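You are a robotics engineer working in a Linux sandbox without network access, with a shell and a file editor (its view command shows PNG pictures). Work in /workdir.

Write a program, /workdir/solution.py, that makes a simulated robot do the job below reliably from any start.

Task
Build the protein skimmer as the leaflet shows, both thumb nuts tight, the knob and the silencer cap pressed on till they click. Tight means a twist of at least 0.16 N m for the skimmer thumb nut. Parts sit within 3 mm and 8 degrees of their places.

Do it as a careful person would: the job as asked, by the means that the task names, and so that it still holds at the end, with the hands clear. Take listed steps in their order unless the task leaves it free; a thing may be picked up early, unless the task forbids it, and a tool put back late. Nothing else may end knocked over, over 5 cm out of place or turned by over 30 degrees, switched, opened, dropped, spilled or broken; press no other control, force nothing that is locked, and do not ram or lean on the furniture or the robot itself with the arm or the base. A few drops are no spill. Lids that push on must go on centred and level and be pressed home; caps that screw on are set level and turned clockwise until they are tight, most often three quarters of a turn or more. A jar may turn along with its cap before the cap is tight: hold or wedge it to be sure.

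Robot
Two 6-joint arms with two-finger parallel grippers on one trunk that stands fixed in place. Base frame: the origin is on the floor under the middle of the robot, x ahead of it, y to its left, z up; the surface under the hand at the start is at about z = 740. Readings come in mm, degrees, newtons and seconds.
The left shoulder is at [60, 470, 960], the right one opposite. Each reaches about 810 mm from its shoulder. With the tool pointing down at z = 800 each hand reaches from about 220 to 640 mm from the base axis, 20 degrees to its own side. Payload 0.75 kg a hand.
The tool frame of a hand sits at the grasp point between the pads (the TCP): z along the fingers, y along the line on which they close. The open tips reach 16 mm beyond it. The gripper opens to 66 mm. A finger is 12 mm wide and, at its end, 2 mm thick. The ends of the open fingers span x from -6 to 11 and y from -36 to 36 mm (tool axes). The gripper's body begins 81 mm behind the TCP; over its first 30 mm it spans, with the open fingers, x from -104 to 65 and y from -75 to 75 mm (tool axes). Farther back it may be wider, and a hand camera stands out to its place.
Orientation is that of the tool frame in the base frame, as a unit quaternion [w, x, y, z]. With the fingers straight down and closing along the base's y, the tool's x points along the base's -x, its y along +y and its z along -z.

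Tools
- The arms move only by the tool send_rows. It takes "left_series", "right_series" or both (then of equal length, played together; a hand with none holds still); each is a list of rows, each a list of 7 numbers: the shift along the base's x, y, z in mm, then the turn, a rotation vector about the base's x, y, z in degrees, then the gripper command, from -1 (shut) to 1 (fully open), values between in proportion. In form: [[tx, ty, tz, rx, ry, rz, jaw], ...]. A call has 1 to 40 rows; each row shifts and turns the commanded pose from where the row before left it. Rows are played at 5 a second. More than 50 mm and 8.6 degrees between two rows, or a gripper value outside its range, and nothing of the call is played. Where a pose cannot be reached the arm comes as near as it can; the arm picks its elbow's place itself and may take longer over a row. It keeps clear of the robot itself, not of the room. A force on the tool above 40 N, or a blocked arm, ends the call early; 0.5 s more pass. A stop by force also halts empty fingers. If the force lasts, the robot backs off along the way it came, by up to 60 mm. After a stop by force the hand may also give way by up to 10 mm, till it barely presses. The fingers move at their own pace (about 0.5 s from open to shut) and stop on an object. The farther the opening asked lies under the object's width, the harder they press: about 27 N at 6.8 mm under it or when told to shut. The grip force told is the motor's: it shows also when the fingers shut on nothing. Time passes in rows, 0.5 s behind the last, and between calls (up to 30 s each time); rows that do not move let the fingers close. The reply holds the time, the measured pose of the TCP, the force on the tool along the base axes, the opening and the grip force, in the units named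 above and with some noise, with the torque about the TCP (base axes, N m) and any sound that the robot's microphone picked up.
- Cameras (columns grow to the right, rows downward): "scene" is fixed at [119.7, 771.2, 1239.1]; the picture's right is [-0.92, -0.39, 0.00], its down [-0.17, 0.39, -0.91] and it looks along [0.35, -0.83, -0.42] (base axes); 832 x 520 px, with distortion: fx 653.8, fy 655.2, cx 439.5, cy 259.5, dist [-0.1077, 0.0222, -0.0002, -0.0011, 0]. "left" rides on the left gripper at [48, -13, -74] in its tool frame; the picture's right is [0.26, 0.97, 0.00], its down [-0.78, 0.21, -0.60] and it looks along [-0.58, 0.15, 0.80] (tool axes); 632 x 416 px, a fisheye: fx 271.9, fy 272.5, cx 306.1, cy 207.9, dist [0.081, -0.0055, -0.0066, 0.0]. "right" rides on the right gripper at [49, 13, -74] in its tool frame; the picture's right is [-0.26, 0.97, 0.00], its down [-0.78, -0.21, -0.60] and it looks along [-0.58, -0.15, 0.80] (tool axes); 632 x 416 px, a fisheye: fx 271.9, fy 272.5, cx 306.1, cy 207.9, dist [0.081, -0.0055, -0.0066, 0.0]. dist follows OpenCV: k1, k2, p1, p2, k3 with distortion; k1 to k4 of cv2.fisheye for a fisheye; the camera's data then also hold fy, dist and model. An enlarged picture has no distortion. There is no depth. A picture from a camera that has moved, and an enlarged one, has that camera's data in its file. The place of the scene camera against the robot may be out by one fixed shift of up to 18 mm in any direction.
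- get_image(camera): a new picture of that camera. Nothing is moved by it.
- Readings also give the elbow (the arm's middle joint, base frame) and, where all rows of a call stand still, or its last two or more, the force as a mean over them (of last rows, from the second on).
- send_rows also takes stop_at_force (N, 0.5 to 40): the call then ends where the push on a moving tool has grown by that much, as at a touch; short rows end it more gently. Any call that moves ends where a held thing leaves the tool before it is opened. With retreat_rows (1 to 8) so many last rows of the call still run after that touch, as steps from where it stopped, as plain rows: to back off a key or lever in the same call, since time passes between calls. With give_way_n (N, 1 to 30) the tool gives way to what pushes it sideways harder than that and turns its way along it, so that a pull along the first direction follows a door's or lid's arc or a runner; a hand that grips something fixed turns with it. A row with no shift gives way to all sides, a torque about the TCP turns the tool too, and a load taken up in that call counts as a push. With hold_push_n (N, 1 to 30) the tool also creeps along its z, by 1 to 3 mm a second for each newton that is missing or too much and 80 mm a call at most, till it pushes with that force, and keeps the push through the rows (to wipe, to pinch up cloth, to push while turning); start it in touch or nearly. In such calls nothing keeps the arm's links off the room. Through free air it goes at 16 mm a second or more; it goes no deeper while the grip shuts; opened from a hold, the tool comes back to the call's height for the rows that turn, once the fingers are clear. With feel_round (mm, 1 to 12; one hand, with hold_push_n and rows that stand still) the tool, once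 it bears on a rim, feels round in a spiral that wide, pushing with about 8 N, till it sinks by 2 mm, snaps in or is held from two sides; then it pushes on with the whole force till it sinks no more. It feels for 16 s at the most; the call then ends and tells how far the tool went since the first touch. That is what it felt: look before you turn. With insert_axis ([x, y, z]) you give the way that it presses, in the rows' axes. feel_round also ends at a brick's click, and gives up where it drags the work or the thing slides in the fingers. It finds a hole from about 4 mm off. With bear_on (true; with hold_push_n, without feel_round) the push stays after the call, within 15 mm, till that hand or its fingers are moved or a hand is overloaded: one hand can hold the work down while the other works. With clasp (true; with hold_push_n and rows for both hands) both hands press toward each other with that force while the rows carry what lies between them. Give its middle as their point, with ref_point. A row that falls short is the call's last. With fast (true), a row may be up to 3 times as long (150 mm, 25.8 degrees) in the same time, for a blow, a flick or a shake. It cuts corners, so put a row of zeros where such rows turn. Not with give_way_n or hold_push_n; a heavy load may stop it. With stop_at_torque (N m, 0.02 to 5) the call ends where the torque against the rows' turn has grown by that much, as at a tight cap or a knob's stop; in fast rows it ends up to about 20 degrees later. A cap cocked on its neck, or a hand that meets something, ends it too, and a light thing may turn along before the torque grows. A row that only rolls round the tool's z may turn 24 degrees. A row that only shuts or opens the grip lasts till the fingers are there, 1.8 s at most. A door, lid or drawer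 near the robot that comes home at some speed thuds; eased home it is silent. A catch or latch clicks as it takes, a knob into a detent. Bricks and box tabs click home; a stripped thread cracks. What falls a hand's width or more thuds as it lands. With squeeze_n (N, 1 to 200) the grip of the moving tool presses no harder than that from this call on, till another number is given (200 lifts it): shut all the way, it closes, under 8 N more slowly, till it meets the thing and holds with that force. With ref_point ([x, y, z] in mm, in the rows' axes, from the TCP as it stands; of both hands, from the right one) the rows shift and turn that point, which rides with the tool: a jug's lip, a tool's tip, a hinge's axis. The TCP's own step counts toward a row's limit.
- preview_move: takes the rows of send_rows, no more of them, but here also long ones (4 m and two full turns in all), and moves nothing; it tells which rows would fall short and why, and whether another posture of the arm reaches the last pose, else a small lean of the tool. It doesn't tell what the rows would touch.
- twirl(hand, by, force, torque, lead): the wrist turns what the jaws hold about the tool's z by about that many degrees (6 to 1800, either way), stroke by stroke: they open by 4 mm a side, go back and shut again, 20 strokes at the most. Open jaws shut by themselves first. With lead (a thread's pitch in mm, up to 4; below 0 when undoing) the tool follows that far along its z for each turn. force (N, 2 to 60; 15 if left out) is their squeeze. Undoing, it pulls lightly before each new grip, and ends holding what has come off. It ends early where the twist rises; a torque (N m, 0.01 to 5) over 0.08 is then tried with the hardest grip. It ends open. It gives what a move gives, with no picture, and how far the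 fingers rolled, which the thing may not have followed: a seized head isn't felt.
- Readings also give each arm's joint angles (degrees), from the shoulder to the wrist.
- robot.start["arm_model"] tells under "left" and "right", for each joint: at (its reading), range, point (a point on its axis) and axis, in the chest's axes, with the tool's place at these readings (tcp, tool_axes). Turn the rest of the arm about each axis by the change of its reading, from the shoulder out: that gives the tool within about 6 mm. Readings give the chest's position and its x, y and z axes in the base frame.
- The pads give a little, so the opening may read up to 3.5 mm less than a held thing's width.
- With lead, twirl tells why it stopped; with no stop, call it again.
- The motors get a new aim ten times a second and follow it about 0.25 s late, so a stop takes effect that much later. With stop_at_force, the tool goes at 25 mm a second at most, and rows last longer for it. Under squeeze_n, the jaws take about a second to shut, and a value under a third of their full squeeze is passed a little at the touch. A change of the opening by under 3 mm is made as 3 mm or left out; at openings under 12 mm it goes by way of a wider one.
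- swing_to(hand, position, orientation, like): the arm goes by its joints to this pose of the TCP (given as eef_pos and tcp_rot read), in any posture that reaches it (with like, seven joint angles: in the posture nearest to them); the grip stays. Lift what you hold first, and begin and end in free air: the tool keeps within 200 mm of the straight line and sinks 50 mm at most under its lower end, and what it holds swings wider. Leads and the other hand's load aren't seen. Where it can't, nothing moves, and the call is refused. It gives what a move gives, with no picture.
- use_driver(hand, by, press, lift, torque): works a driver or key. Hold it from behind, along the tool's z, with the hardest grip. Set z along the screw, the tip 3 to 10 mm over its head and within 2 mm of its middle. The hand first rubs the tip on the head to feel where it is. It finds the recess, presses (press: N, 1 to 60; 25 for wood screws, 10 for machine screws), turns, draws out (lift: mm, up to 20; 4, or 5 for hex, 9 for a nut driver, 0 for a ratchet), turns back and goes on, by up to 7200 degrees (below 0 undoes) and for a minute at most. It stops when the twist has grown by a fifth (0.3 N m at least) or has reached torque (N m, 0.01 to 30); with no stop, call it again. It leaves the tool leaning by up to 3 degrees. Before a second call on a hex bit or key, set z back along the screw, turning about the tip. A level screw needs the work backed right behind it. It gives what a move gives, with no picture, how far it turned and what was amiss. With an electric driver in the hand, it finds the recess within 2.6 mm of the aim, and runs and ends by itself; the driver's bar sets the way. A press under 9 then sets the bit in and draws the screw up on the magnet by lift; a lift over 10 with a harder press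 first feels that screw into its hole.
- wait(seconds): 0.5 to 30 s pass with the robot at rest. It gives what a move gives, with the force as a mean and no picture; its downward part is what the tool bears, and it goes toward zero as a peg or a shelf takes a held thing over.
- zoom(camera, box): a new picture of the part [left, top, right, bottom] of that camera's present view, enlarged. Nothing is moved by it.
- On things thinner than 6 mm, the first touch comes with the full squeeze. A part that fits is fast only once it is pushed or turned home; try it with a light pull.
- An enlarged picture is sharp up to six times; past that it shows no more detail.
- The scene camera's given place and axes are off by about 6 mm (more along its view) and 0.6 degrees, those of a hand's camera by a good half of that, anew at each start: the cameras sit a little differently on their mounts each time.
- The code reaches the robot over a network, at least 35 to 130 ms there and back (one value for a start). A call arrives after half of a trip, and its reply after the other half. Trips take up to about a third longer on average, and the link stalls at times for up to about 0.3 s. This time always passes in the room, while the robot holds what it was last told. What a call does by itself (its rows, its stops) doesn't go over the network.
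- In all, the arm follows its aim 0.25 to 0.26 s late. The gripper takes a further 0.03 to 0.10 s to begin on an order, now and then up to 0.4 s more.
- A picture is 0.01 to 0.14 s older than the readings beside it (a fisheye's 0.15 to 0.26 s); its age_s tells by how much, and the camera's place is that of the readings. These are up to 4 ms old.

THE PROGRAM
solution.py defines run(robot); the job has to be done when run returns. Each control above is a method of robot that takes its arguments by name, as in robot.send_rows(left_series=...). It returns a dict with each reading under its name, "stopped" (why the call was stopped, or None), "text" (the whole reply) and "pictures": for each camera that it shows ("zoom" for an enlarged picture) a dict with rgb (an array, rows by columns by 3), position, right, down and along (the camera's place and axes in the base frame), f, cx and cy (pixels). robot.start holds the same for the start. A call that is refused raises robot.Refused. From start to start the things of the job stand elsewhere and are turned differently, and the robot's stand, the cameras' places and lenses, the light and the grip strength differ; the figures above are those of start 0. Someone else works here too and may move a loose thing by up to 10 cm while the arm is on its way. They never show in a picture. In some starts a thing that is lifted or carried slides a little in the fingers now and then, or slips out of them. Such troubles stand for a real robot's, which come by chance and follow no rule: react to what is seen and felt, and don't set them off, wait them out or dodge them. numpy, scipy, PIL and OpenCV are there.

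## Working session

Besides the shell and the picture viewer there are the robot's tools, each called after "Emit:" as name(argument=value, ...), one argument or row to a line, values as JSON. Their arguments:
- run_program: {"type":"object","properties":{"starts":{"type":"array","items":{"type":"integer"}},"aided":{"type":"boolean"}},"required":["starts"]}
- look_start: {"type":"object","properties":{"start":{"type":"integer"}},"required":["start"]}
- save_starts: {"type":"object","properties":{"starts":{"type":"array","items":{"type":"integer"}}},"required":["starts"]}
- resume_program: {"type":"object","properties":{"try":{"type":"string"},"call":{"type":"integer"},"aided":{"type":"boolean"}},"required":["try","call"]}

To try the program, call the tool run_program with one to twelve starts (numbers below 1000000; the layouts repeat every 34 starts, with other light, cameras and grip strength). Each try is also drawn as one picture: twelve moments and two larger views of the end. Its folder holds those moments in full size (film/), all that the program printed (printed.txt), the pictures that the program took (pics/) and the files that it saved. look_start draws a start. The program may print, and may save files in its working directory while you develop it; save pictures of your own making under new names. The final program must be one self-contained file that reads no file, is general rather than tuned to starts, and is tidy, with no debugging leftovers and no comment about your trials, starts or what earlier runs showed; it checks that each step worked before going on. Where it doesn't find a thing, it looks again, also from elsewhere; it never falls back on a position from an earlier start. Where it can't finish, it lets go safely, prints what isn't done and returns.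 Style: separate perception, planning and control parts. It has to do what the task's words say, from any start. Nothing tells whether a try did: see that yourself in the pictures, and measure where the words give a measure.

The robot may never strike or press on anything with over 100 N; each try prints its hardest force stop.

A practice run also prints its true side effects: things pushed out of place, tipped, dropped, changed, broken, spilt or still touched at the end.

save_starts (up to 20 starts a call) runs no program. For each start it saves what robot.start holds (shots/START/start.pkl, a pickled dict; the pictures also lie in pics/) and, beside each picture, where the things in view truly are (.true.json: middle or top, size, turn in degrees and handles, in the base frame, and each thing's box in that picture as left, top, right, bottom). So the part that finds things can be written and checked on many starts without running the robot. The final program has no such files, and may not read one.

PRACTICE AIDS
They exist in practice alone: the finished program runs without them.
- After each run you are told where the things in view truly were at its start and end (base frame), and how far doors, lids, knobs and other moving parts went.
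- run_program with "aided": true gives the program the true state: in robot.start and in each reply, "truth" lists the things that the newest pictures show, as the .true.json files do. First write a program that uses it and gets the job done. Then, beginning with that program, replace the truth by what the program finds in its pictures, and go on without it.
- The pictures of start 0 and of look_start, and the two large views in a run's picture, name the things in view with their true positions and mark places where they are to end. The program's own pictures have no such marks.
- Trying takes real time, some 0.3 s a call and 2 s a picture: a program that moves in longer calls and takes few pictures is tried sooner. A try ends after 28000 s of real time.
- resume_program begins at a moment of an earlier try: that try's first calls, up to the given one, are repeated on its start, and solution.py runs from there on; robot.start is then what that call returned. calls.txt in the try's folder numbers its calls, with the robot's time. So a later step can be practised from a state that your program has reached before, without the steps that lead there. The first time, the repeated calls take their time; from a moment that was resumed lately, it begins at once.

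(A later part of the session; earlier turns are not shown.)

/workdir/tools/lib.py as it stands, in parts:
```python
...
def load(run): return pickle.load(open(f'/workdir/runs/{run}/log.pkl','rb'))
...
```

Emit:
run_program(
  starts=[32,33,171,172,173,174,175,177],
)

```text
start 32: the program ran to its end; ended at 1761 s after 1234 calls; force stops 0; side effects: none; picture: runs/052_start32/film.png
truly, at the start (base frame, mm): skimmer base middle [481.0, -16.0, 812.0], turned -90.0 degrees; large seal middle [370.0, 280.0, 759.0], turned -79.0 degrees; skimmer pump middle [652.0, 58.0, 768.0], turned -67.0 degrees; bubble plate middle [500.0, 425.0, 746.0], turned -156.0 degrees; body tube middle [591.0, 434.0, 795.0], turned 114.0 degrees; cone plate middle [501.0, 206.0, 765.0], turned -89.0 degrees; outlet pipe middle [603.0, -61.0, 823.0], turned -84.0 degrees; air pipe middle [608.0, -111.0, 820.0], turned -84.0 degrees; air silencer middle [433.0, -419.0, 758.0], turned -161.0 degrees; silencer foam middle [360.0, -53.0, 756.0], turned 105.0 degrees; neck tube middle [551.0, -309.0, 772.0], turned 71.0 degrees; small seal middle [385.0, 202.0, 759.0], turned -79.0 degrees; collection cup middle [661.0, -386.0, 770.0], turned -68.0 degrees; cup lid middle [393.0, -264.0, 753.0], turned 69.0 degrees; skimmer thumb nut middle [378.0, -113.0, 748.0], turned -23.0 degrees; skimmer thumb nut middle [343.0, 57.0, 748.0], turned 75.0 degrees
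truly, at the end (base frame, mm): skimmer base middle [372.0, -3.0, 812.0], turned -91.0 degrees; large seal middle [362.0, -3.0, 754.0], turned -51.0 degrees; skimmer pump middle [363.0, -3.0, 780.0], turned -22.0 degrees; bubble plate middle [363.0, -3.0, 798.0], turned 144.0 degrees; body tube middle [363.0, -4.0, 812.0], turned 65.0 degrees; cone plate middle [375.0, -4.0, 892.0], turned -91.0 degrees; outlet pipe middle [407.0, -50.0, 827.0], turned 8.0 degrees; air pipe middle [408.0, 42.0, 825.0], turned -70.0 degrees; air silencer middle [407.0, 42.0, 903.0], turned -42.0 degrees; silencer foam middle [407.0, 43.0, 917.0], turned 4.0 degrees; neck tube middle [362.0, -5.0, 935.0], turned 109.0 degrees; small seal middle [362.0, -4.0, 920.0], turned -140.0 degrees; collection cup middle [362.0, -5.0, 952.0], turned -18.0 degrees; cup lid middle [362.0, -6.0, 989.0], turned 30.0 degrees; skimmer thumb nut middle [361.0, -69.0, 884.0], turned -83.0 degrees; skimmer thumb nut middle [363.0, 63.0, 884.0], turned 66.0 degrees
the first nut is not where it was; looking again
The skimmer is built.

start 33: the program ran to its end; ended at 1659 s after 1202 calls; force stops 0; side effects: none; picture: runs/052_start33/film.png
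truly, at the start (base frame, mm): skimmer base middle [467.0, -9.0, 812.0], turned 1.0 degrees; large seal middle [339.0, 279.0, 759.0], turned -88.0 degrees; skimmer pump middle [432.0, 415.0, 768.0], turned -65.0 degrees; bubble plate middle [474.0, 102.0, 746.0], turned 101.0 degrees; body tube middle [441.0, 230.0, 795.0], turned -172.0 degrees; cone plate middle [566.0, 287.0, 765.0], turned -85.0 degrees; outlet pipe middle [530.0, -154.0, 823.0], turned -76.0 degrees; air pipe middle [542.0, -203.0, 820.0], turned -76.0 degrees; air silencer middle [658.0, -186.0, 758.0], turned -169.0 degrees; silencer foam middle [290.0, -216.0, 756.0], turned -29.0 degrees; neck tube middle [364.0, -326.0, 772.0], turned -19.0 degrees; small seal middle [342.0, 199.0, 759.0], turned -88.0 degrees; collection cup middle [438.0, -402.0, 770.0], turned -146.0 degrees; cup lid middle [318.0, -134.0, 753.0], turned 24.0 degrees; skimmer thumb nut middle [304.0, 97.0, 748.0], turned 147.0 degrees; skimmer thumb nut middle [438.0, -137.0, 748.0], turned 16.0 degrees
truly, at the end (base frame, mm): skimmer base middle [303.0, 12.0, 812.0], turned -98.0 degrees; large seal middle [293.0, 14.0, 754.0], turned -94.0 degrees; skimmer pump middle [293.0, 14.0, 780.0], turned -92.0 degrees; bubble plate middle [293.0, 14.0, 798.0], turned 73.0 degrees; body tube middle [292.0, 14.0, 812.0], turned 150.0 degrees; cone plate middle [306.0, 12.0, 892.0], turned -98.0 degrees; outlet pipe middle [332.0, -38.0, 827.0], turned -55.0 degrees; air pipe middle [345.0, 52.0, 824.0], turned -50.0 degrees; air silencer middle [345.0, 52.0, 903.0], turned -133.0 degrees; silencer foam middle [346.0, 51.0, 917.0], turned 50.0 degrees; neck tube middle [293.0, 14.0, 935.0], turned 57.0 degrees; small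 seal middle [293.0, 15.0, 920.0], turned -81.0 degrees; collection cup middle [293.0, 14.0, 952.0], turned -145.0 degrees; cup lid middle [293.0, 13.0, 989.0], turned -34.0 degrees; skimmer thumb nut middle [302.0, 79.0, 884.0], turned 166.0 degrees; skimmer thumb nut middle [284.0, -52.0, 884.0], turned 0.0 degrees
the knob is not where it was; looking again
The skimmer is built.

start 171: the program ran to its end; ended at 1685 s after 1174 calls; force stops 0; side effects: none; picture: runs/052_start171/film.png
truly, at the start (base frame, mm): skimmer base middle [538.0, 33.0, 812.0], turned 89.0 degrees; large seal middle [343.0, 234.0, 759.0], turned -98.0 degrees; skimmer pump middle [427.0, 19.0, 768.0], turned -123.0 degrees; bubble plate middle [466.0, 225.0, 746.0], turned 18.0 degrees; body tube middle [493.0, 356.0, 795.0], turned 18.0 degrees; cone plate middle [646.0, 242.0, 765.0], turned 177.0 degrees; outlet pipe middle [479.0, -130.0, 823.0], turned -84.0 degrees; air pipe middle [484.0, -180.0, 820.0], turned -84.0 degrees; air silencer middle [627.0, -241.0, 758.0], turned 152.0 degrees; silencer foam middle [365.0, -65.0, 756.0], turned -29.0 degrees; neck tube middle [315.0, -149.0, 772.0], turned -115.0 degrees; small seal middle [332.0, 154.0, 759.0], turned -98.0 degrees; collection cup middle [372.0, -363.0, 770.0], turned -115.0 degrees; cup lid middle [376.0, -235.0, 753.0], turned -63.0 degrees; skimmer thumb nut middle [427.0, 105.0, 748.0], turned -161.0 degrees; skimmer thumb nut middle [321.0, -40.0, 748.0], turned 97.0 degrees
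truly, at the end (base frame, mm): skimmer base middle [315.0, 4.0, 812.0], turned 88.0 degrees; large seal middle [326.0, 4.0, 754.0], turned -103.0 degrees; skimmer pump middle [325.0, 4.0, 780.0], turned -148.0 degrees; bubble plate middle [325.0, 4.0, 798.0], turned -13.0 degrees; body tube middle [325.0, 4.0, 812.0], turned 16.0 degrees; cone plate middle [313.0, 3.0, 892.0], turned 88.0 degrees; outlet pipe middle [281.0, 51.0, 827.0], turned -61.0 degrees; air pipe middle [279.0, -42.0, 825.0], turned -54.0 degrees; air silencer middle [280.0, -43.0, 903.0], turned -165.0 degrees; silencer foam middle [281.0, -43.0, 917.0], turned -17.0 degrees; neck tube middle [326.0, 3.0, 935.0], turned -118.0 degrees; small seal middle [326.0, 4.0, 920.0], turned -20.0 degrees; collection cup middle [326.0, 3.0, 952.0], turned 17.0 degrees; cup lid middle [326.0, 3.0, 989.0], turned 31.0 degrees; skimmer thumb nut middle [327.0, 70.0, 884.0], turned 112.0 degrees; skimmer thumb nut middle [323.0, -62.0, 884.0], turned -16.0 degrees
the collection cup is not where it was; looking again
The skimmer is built.

start 172: the program ran to its end; ended at 1699 s after 1206 calls; force stops 0; side effects: none; picture: runs/052_start172/film.png
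truly, at the start (base frame, mm): skimmer base middle [423.0, 88.0, 812.0], turned 178.0 degrees; large seal middle [319.0, 308.0, 759.0], turned -77.0 degrees; skimmer pump middle [622.0, 27.0, 768.0], turned 52.0 degrees; bubble plate middle [466.0, 322.0, 746.0], turned 40.0 degrees; body tube middle [624.0, 325.0, 795.0], turned 111.0 degrees; cone plate middle [587.0, 172.0, 765.0], turned -86.0 degrees; outlet pipe middle [581.0, -107.0, 823.0], turned -91.0 degrees; air pipe middle [581.0, -157.0, 820.0], turned -91.0 degrees; air silencer middle [618.0, -306.0, 758.0], turned -5.0 degrees; silencer foam middle [440.0, -79.0, 756.0], turned -165.0 degrees; neck tube middle [489.0, -98.0, 772.0], turned 68.0 degrees; small seal middle [337.0, 229.0, 759.0], turned -77.0 degrees; collection cup middle [495.0, -332.0, 770.0], turned 146.0 degrees; cup lid middle [308.0, -137.0, 753.0], turned 81.0 degrees; skimmer thumb nut middle [542.0, -36.0, 748.0], turned -125.0 degrees; skimmer thumb nut middle [429.0, -214.0, 748.0], turned 154.0 degrees
truly, at the end (base frame, mm): skimmer base middle [323.0, -3.0, 812.0], turned -91.0 degrees; large seal middle [313.0, -3.0, 754.0], turned -51.0 degrees; skimmer pump middle [313.0, -3.0, 780.0], turned -84.0 degrees; bubble plate middle [313.0, -3.0, 798.0], turned 4.0 degrees; body tube middle [313.0, -2.0, 812.0], turned 56.0 degrees; cone plate middle [327.0, -3.0, 892.0], turned -91.0 degrees; outlet pipe middle [358.0, -49.0, 827.0], turned -62.0 degrees; air pipe middle [359.0, 43.0, 824.0], turned -49.0 degrees; air silencer middle [359.0, 43.0, 903.0], turned 40.0 degrees; silencer foam middle [358.0, 43.0, 917.0], turned 134.0 degrees; neck tube middle [313.0, -4.0, 935.0], turned 90.0 degrees; small seal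 middle [313.0, -4.0, 920.0], turned -159.0 degrees; collection cup middle [312.0, -5.0, 952.0], turned -149.0 degrees; cup lid middle [312.0, -4.0, 989.0], turned 87.0 degrees; skimmer thumb nut middle [314.0, 63.0, 884.0], turned 150.0 degrees; skimmer thumb nut middle [312.0, -69.0, 884.0], turned 92.0 degrees
The skimmer is built.

start 173: the program ran to its end; ended at 195 s after 149 calls; force stops 0; side effects: none; picture: runs/052_start173/film.png
truly, at the start (base frame, mm): skimmer base middle [405.0, 3.0, 812.0], turned -170.0 degrees; large seal middle [278.0, 281.0, 759.0], turned -80.0 degrees; skimmer pump middle [330.0, -129.0, 768.0], turned -18.0 degrees; bubble plate middle [416.0, 174.0, 746.0], turned 84.0 degrees; body tube middle [558.0, 72.0, 795.0], turned 22.0 degrees; cone plate middle [585.0, 306.0, 765.0], turned 169.0 degrees; outlet pipe middle [556.0, -178.0, 823.0], turned -96.0 degrees; air pipe middle [550.0, -228.0, 820.0], turned -96.0 degrees; air silencer middle [461.0, -208.0, 758.0], turned 146.0 degrees; silencer foam middle [487.0, -105.0, 756.0], turned 20.0 degrees; neck tube middle [632.0, -297.0, 772.0], turned -82.0 degrees; small seal middle [292.0, 203.0, 759.0], turned -80.0 degrees; collection cup middle [392.0, -288.0, 770.0], turned -70.0 degrees; cup lid middle [301.0, -297.0, 753.0], turned -97.0 degrees; skimmer thumb nut middle [474.0, 114.0, 748.0], turned 1.0 degrees; skimmer thumb nut middle [408.0, -137.0, 748.0], turned -145.0 degrees
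truly, at the end (base frame, mm): skimmer base middle [405.0, 3.0, 812.0], turned -170.0 degrees; large seal middle [278.0, 281.0, 759.0], turned -80.0 degrees; skimmer pump middle [330.0, -129.0, 768.0], turned -18.0 degrees; bubble plate middle [416.0, 174.0, 746.0], turned 84.0 degrees; body tube middle [558.0, 72.0, 795.0], turned 22.0 degrees; cone plate middle [585.0, 306.0, 765.0], turned 169.0 degrees; outlet pipe middle [556.0, -178.0, 823.0], turned -96.0 degrees; air pipe middle [550.0, -228.0, 820.0], turned -96.0 degrees; air silencer middle [461.0, -208.0, 758.0], turned 146.0 degrees; silencer foam middle [487.0, -105.0, 756.0], turned 20.0 degrees; neck tube middle [632.0, -297.0, 772.0], turned -82.0 degrees; small seal middle [292.0, 203.0, 759.0], turned -80.0 degrees; collection cup middle [392.0, -288.0, 770.0], turned -70.0 degrees; cup lid middle [301.0, -297.0, 753.0], turned -97.0 degrees; skimmer thumb nut middle [474.0, 114.0, 748.0], turned 1.0 degrees; skimmer thumb nut middle [408.0, -137.0, 748.0], turned -145.0 degrees
Giving up: not found: body tube
Not done: large seal, pump, bubble plate, body tube, cone plate, first nut, second nut, air pipe, outlet pipe, silencer, knob, foam, silencer cap, neck tube, small seal, collection cup, cup lid

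start 174: the program ran to its end; ended at 1701 s after 1205 calls; force stops 1, the hardest at 40 N; side effects: none; picture: runs/052_start174/film.png
truly, at the start (base frame, mm): skimmer base middle [593.0, 61.0, 812.0], turned 92.0 degrees; large seal middle [323.0, 344.0, 759.0], turned -97.0 degrees; skimmer pump middle [504.0, 401.0, 768.0], turned 90.0 degrees; bubble plate middle [416.0, 470.0, 746.0], turned -135.0 degrees; body tube middle [418.0, 144.0, 795.0], turned 92.0 degrees; cone plate middle [554.0, 273.0, 765.0], turned 15.0 degrees; outlet pipe middle [574.0, -105.0, 823.0], turned -116.0 degrees; air pipe middle [552.0, -150.0, 820.0], turned -116.0 degrees; air silencer middle [333.0, -314.0, 758.0], turned -175.0 degrees; silencer foam middle [402.0, 50.0, 756.0], turned 96.0 degrees; neck tube middle [337.0, -44.0, 772.0], turned 142.0 degrees; small seal middle [312.0, 265.0, 759.0], turned -97.0 degrees; collection cup middle [432.0, -242.0, 770.0], turned -98.0 degrees; cup lid middle [315.0, -237.0, 753.0], turned -51.0 degrees; skimmer thumb nut middle [398.0, 363.0, 748.0], turned 2.0 degrees; skimmer thumb nut middle [305.0, 189.0, 748.0], turned -110.0 degrees
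truly, at the end (base frame, mm): skimmer base middle [319.0, 5.0, 812.0], turned 89.0 degrees; large seal middle [329.0, 5.0, 754.0], turned -49.0 degrees; skimmer pump middle [329.0, 4.0, 780.0], turned 30.0 degrees; bubble plate middle [329.0, 4.0, 798.0], turned 164.0 degrees; body tube middle [330.0, 4.0, 812.0], turned 108.0 degrees; cone plate middle [317.0, 4.0, 892.0], turned 89.0 degrees; outlet pipe middle [284.0, 51.0, 827.0], turned -99.0 degrees; air pipe middle [283.0, -41.0, 824.0], turned -92.0 degrees; air silencer middle [283.0, -41.0, 903.0], turned -151.0 degrees; silencer foam middle [284.0, -42.0, 917.0], turned 103.0 degrees; neck tube middle [329.0, 3.0, 935.0], turned 146.0 degrees; small seal middle [329.0, 3.0, 920.0], turned -21.0 degrees; collection cup middle [330.0, 2.0, 952.0], turned -99.0 degrees; cup lid middle [330.0, 2.0, 989.0], turned -103.0 degrees; skimmer thumb nut middle [330.0, 70.0, 884.0], turned 15.0 degrees; skimmer thumb nut middle [328.0, -62.0, 884.0], turned 127.0 degrees
stopped in row 5 (left hand): the force on the tool passed its limit at 40 N (the readings are from after the stop); the commanded pose is now the measured one; looking again
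The skimmer is built.

start 175: the program ran to its end; ended at 1655 s after 1206 calls; force stops 0; side effects: none; picture: runs/052_start175/film.png
truly, at the start (base frame, mm): skimmer base middle [538.0, 32.0, 812.0], turned -93.0 degrees; large seal middle [412.0, 278.0, 759.0], turned -89.0 degrees; skimmer pump middle [532.0, 178.0, 768.0], turned -118.0 degrees; bubble plate middle [481.0, 431.0, 746.0], turned -10.0 degrees; body tube middle [420.0, 112.0, 795.0], turned 75.0 degrees; cone plate middle [631.0, 346.0, 765.0], turned -10.0 degrees; outlet pipe middle [587.0, -134.0, 823.0], turned -100.0 degrees; air pipe middle [578.0, -184.0, 820.0], turned -100.0 degrees; air silencer middle [646.0, -326.0, 758.0], turned 107.0 degrees; silencer foam middle [474.0, -193.0, 756.0], turned -157.0 degrees; neck tube middle [468.0, -133.0, 772.0], turned 157.0 degrees; small seal middle [413.0, 198.0, 759.0], turned -89.0 degrees; collection cup middle [434.0, -381.0, 770.0], turned 142.0 degrees; cup lid middle [344.0, -136.0, 753.0], turned 168.0 degrees; skimmer thumb nut middle [340.0, 205.0, 748.0], turned -122.0 degrees; skimmer thumb nut middle [381.0, 20.0, 748.0], turned -65.0 degrees
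truly, at the end (base frame, mm): skimmer base middle [329.0, -3.0, 812.0], turned -92.0 degrees; large seal middle [319.0, -3.0, 754.0], turned -103.0 degrees; skimmer pump middle [319.0, -2.0, 780.0], turned 99.0 degrees; bubble plate middle [319.0, -3.0, 798.0], turned -66.0 degrees; body tube middle [320.0, -2.0, 812.0], turned 13.0 degrees; cone plate middle [332.0, -3.0, 892.0], turned -92.0 degrees; outlet pipe middle [363.0, -50.0, 827.0], turned -84.0 degrees; air pipe middle [366.0, 41.0, 825.0], turned -58.0 degrees; air silencer middle [366.0, 41.0, 903.0], turned 153.0 degrees; silencer foam middle [367.0, 40.0, 917.0], turned -140.0 degrees; neck tube middle [319.0, -3.0, 935.0], turned 178.0 degrees; small seal middle [319.0, -3.0, 920.0], turned 165.0 degrees; collection cup middle [318.0, -4.0, 952.0], turned -125.0 degrees; cup lid middle [318.0, -4.0, 989.0], turned -174.0 degrees; skimmer thumb nut middle [322.0, 63.0, 884.0], turned -107.0 degrees; skimmer thumb nut middle [316.0, -69.0, 884.0], turned -136.0 degrees
The skimmer is built.

start 177: the program ran to its end; ended at 1647 s after 1253 calls; force stops 1, the hardest at 40 N; side effects: none; picture: runs/052_start177/film.png
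truly, at the start (base frame, mm): skimmer base middle [451.0, 8.0, 812.0], turned -97.0 degrees; large seal middle [325.0, 286.0, 759.0], turned -88.0 degrees; skimmer pump middle [410.0, 181.0, 768.0], turned 5.0 degrees; bubble plate middle [331.0, 86.0, 746.0], turned 104.0 degrees; body tube middle [443.0, 426.0, 795.0], turned 170.0 degrees; cone plate middle [549.0, 246.0, 765.0], turned 117.0 degrees; outlet pipe middle [594.0, -172.0, 823.0], turned -97.0 degrees; air pipe middle [588.0, -222.0, 820.0], turned -97.0 degrees; air silencer middle [656.0, -123.0, 758.0], turned -104.0 degrees; silencer foam middle [314.0, -184.0, 756.0], turned -159.0 degrees; neck tube middle [572.0, -53.0, 772.0], turned 89.0 degrees; small seal middle [327.0, 207.0, 759.0], turned -88.0 degrees; collection cup middle [526.0, -409.0, 770.0], turned 95.0 degrees; cup lid middle [585.0, 44.0, 753.0], turned -107.0 degrees; skimmer thumb nut middle [347.0, -23.0, 748.0], turned -11.0 degrees; skimmer thumb nut middle [453.0, -287.0, 748.0], turned -24.0 degrees
truly, at the end (base frame, mm): skimmer base middle [335.0, 2.0, 812.0], turned -91.0 degrees; large seal middle [324.0, 2.0, 754.0], turned -47.0 degrees; skimmer pump middle [324.0, 1.0, 780.0], turned -26.0 degrees; bubble plate middle [323.0, 1.0, 798.0], turned 98.0 degrees; body tube middle [325.0, 2.0, 812.0], turned 144.0 degrees; cone plate middle [338.0, 1.0, 892.0], turned -91.0 degrees; outlet pipe middle [370.0, -45.0, 827.0], turned -62.0 degrees; air pipe middle [372.0, 46.0, 824.0], turned -65.0 degrees; air silencer middle [373.0, 44.0, 903.0], turned -75.0 degrees; silencer foam middle [374.0, 43.0, 917.0], turned 157.0 degrees; neck tube middle [572.0, -53.0, 772.0], turned 89.0 degrees; small seal middle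 [327.0, 207.0, 759.0], turned -88.0 degrees; collection cup middle [526.0, -409.0, 770.0], turned 95.0 degrees; cup lid middle [585.0, 44.0, 753.0], turned -107.0 degrees; skimmer thumb nut middle [325.0, 68.0, 884.0], turned 61.0 degrees; skimmer thumb nut middle [324.0, -64.0, 884.0], turned -67.0 degrees
Giving up: the silencer cap could not be put in its place
Not done: silencer cap, neck tube, small seal, collection cup, cup lid
```

```bash
cd /workdir; ls runs/052_start177 runs/052_start177/pics | head -12; wc -l runs/052_start177/calls.txt; sed -n 1000,1012p runs/052_start177/calls.txt | cut -c1-260; grep -n -iE "click|snap|heard|limit" runs/052_start177/calls.txt | cut -c1-200 | head -20; cat tools/zs.py
```

```text
runs/052_start177:
calls.txt
film
film.png
pics
printed.txt
solution.py

runs/052_start177/pics:
000_left.json
000_left.png
000_right.json
1253 runs/052_start177/calls.txt
1000 1389.8 s send_rows
1001 1391.2 s send_rows
1002 1392.5 s send_rows
1003 1393.5 s send_rows
1004 1394.6 s send_rows
1005 1395.7 s wait
1006 1395.8 s zoom
1007 1396.3 s zoom
1008 1398.1 s send_rows
1009 1399.3 s send_rows
1010 1400.7 s send_rows
1011 1401.8 s wait
1012 1401.8 s zoom
"""zs.py RUN t0 t1 [cols size every]: sheet of the zoom pictures of a (clean) run between two robot times"""
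from lib import *
d='/workdir/runs/'+sys.argv[1]
z=[l.split() for l in open(d+'/calls.txt') if 'zoom' in l]
fs=sorted(glob.glob(d+'/pics/*_zoom.png'),key=lambda s:int(s.split('/')[-1].split('_')[0]))
a=[int(v) for v in sys.argv[2:]]+[6,300,1][len(sys.argv)-4:]; ims=[]
for c,f in zip(z,fs):
    if a[0]<=float(c[1])<=a[1]:
        im=cv2.imread(f); cv2.putText(im,'%s %ds'%(c[0],float(c[1])),(5,40),0,1.3,(0,255,0),3); ims.append(im)
print(len(ims)); sheet(ims[::a[4]],a[2],a[3])
```

```bash
cd /workdir; python3 tools/zs.py 052_start177 1325 1500 8 200 1; awk '$2>1320' runs/052_start177/calls.txt | awk '{printf "%s", ($4=="zoom"?"z":$4=="wait"?"w":$4=="send_rows"?"r":"S"); if ($1%25==0) printf "[%s %s]",$1,$2}'; echo
```

```text
32
wzzrwzrrrrrwz[950 1333.8]rrwzzrrSrrrwzzrwzzrrrwzzr[975 1357.9]rrrrrrwzzrrrrwzzrrrrrrrrr[1000 1389.8]rrrrwzzrrrwzzrrrrrrrrrrrr[1025 1413.9]rrrrrrwzzrrrwzzrrrrrrrrrr[1050 1438.7]rrrrrwzzrrrwzzrSrrrrrrrrr[1075 1464.9]rrrwzzrrrwzzrrrrrrrrrrrrr[1100 1488.4]rrrrrrwzzrrrwzzrrrrrrrrrr[1125 1515.0]rrwzzrrrwzzrrrrrrrrrrrrrw[1150 1540.5]zzrrrwzzrrrrrrrrrrrrrrrrr[1175 1564.0]Srrwzzrrrwzzrrrrrrrrrrrrw[1200 1588.6]zzrrrwzzrrrrrrrrrrrrrwzzr[1225 1613.3]rrwzzrrrrrrrrrrrrrrwzzrrr[1250 1639.2]rrr
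```

View /tmp/m.png

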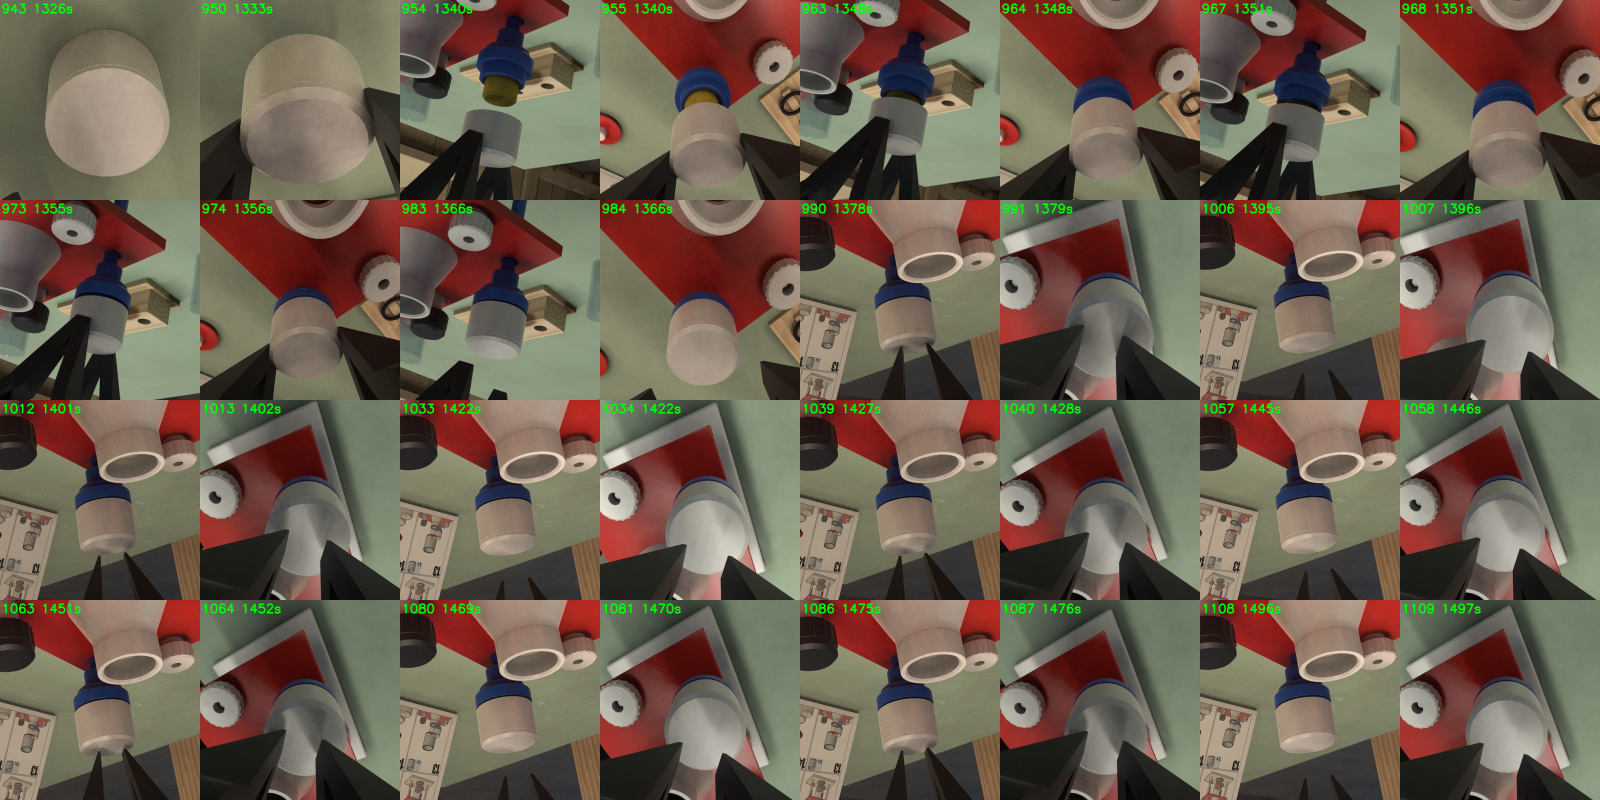

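```bash
cd /workdir; python3 - <<'E'
import sys; sys.path.insert(0,'tools')
from lib import *
import re
for d in sorted(glob.glob('runs/05[01]_*')+glob.glob('runs/048_*')):
    run=d.split('/')[-1]; D=open(d+'/dbg.txt').read().splitlines()
    out=[]
    for e in load(run):
        h=e['rep'].get('heard')
        if h:
            prev=[l for l in D if l.split()[0].isdigit() and int(l.split()[0])<=e['n'] and ' fit ' not in l]
            ck=[l for l in prev if 'CHECKPOINT' in l][-1].split('CHECKPOINT')[1].strip()
            ph='push' if any('push ' in l for l in prev[max(i for i,l in enumerate(prev) if 'CHECKPOINT' in l):]) else 'fit'
            out.append('%s:%s %s %s [%s]'%(ck[-8:],e['call'][:4],h[:14],ph,prev[-1].split('|')[1].strip()[:30]))
    print(run[-3:],' | '.join(out))
E
```

```text
119 
120 10 knob:send snap push [sink 20.0 [ 0.25  0.42 -0.03] ] | ncer cap:send snap push [sink 25.0 [0.07 0.26 0.02] [-7]
126 10 knob:send snap push [sink 20.0 [ 0.4  -1.32  0.53] ] | ncer cap:send snap push [sink 20.0 [ 1.04 -0.7  -0.12] ]
127 10 knob:send snap fit [sink 15.0 [-0.9  -0.67  0.6 ] ] | ncer cap:send snap push [sink 20.0 [-0.12 -0.62 -0.23] ] | tion cup:send thud fit [TEXT send_rows heard: thud / s]
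128 10 knob:send snap push [sink 15.0 [ 0.25 -0.63  0.81] ] | ncer cap:send snap push [sink 25.0 [-0.64 -0.32 -0.35] ]
129 10 knob:send snap push [sink 25.0 [-0.16 -0.13  0.39] ] | ncer cap:send snap push [sink 25.0 [ 0.56  0.36 -0.51] ]
130 10 knob:send snap push [sink 25.0 [-0.    0.17  0.78] ] | ncer cap:send snap push [sink 15.0 [-0.32 -0.32 -0.01] ]
131 10 knob:send snap push [sink 20.0 [0.16 0.27 0.65] [-3] | ncer cap:send snap push [sink 10.0 [0.17 1.04 0.36] [-3]
148 10 knob:send snap fit [sink 15.0 [0.29 0.86 0.88] [ 1] | ncer cap:send snap fit [TEXT send_rows heard: snap]
149 10 knob:send snap push [sink 25.0 [ 0.75 -0.23  0.98] ] | ncer cap:send snap push [sink 25.0 [ 0.5   0.57 -0.24] ]
150 10 knob:send snap push [sink 15.0 [ 0.53 -0.71 -0.01] ] | ncer cap:send snap fit [sink 15.0 [ 0.09 -0.19  0.41] ]
151 10 knob:send snap fit [sink 15.0 [-0.61  1.79  0.3 ] ] | ncer cap:send snap push [sink 20.0 [ 0.05  0.04 -0.39] ]
152 10 knob:send snap push [sink 20.0 [0.61 0.3  0.2 ] [-3] | ncer cap:send snap push [sink 20.0 [ 0.06 -0.53  0.06] ]
153 10 knob:send snap push [sink 20.0 [ 0.3  -0.15  0.41] ] | ncer cap:send snap push [sink 20.0 [ 0.19  0.57 -0.07] ]
154 10 knob:send snap fit [sink 15.0 [ 0.24 -1.01  0.74] ] | ncer cap:send snap push [sink 20.0 [-0.42 -0.13  0.26] ]
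155 10 knob:send snap push [sink 25.0 [-0.3  -0.39  0.55] ] | ncer cap:send snap fit [sink 10.0 [-0.55 -0.47 -0.  ] ]
156 10 knob:send snap push [sink 25.0 [-0.16 -0.27  0.02] ] | ncer cap:send snap push [sink 15.0 [ 0.12  0.48 -0.1 ] ]
157 10 knob:send snap push [sink 20.0 [ 0.18  0.27 -0.06] ] | ncer cap:send snap push [sink 20.0 [-0.6  -0.81 -0.54] ]
158 10 knob:send snap push [sink 15.0 [0.16 0.02 0.11] [-0] | ncer cap:send snap push [sink 25.0 [ 0.21 -0.22  0.12] ]
159 10 knob:send snap fit [sink 15.0 [ 0.59 -0.41  0.64] ] | ncer cap:send snap push [sink 20.0 [-0.61 -0.28  0.12] ]
166 10 knob:send snap push [sink 20.0 [ 0.15 -0.05  0.67] ] | ncer cap:send snap push [sink 15.0 [0.05 0.51 0.38] [ 3]
167 10 knob:send snap fit [sink 15.0 [0.77 0.66 0.66] [-4] | ncer cap:send snap push [sink 20.0 [ 0.21  0.14 -0.09] ]
170 10 knob:send snap push [sink 25.0 [-0.44 -0.11  0.48] ] | ncer cap:send snap push [sink 20.0 [0.5  0.73 0.02] [-6]
176 10 knob:send snap fit [sink 15.0 [-0.32 -0.45  1.06] ] | ncer cap:send snap push [sink 20.0 [-0.05 -0.5   0.02] ]
```

```bash
cd /workdir && ls src tools exp runs | tail -120 && wc -l src/*.py solution.py
```

```text
040_start118
041_start102
042_start118
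043_start20
043_start21
043_start22
043_start23
043_start24
043_start25
043_start26
043_start27
043_start28
043_start29
043_start30
043_start31
045_start24
045_start27
046_start54
046_start55
046_start56
046_start57
046_start59
046_start60
046_start62
046_start63
046_start64
046_start65
047_start136
047_start143
047_start146
047_start92
047_start94
047_start95
047_start96
047_start99
048_start119
048_start120
048_start126
048_start127
048_start128
048_start129
048_start130
048_start131
049_start34
049_start35
049_start36
049_start37
049_start38
049_start39
049_start40
049_start41
050_start148
050_start149
050_start150
050_start151
050_start152
050_start153
050_start154
050_start155
051_start156
051_start157
051_start158
051_start159
051_start166
051_start167
051_start170
051_start176
052_start171
052_start172
052_start173
052_start174
052_start175
052_start177
052_start32
052_start33

src:
a_geom.py
b_shape.py
c_parts.py
d_edges.py
e_world.py
f_eyes.py
f_find.py
g_arm.py
h_plan.py
j_work.py
k_job.py

tools:
bundle.py
calib.pkl
drift.py
drift2.py
drift3.py
dry.py
ed.py
f.sh
final.sh
g1.py
g2.py
g3.py
g4.py
l.sh
layouts.py
lib.py
mk.sh
mont.py
mv.py
plot.py
prof.py
pushes.py
rp.py
rs.sh
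sag.py
sum.py
sv.py
tr.py
tt.py
zs.py
   189 src/a_geom.py
   164 src/b_shape.py
   170 src/c_parts.py
   274 src/d_edges.py
   134 src/e_world.py
   204 src/f_eyes.py
   174 src/f_find.py
   186 src/g_arm.py
   427 src/h_plan.py
   445 src/j_work.py
   399 src/k_job.py
  2733 solution.py
  5499 total
```

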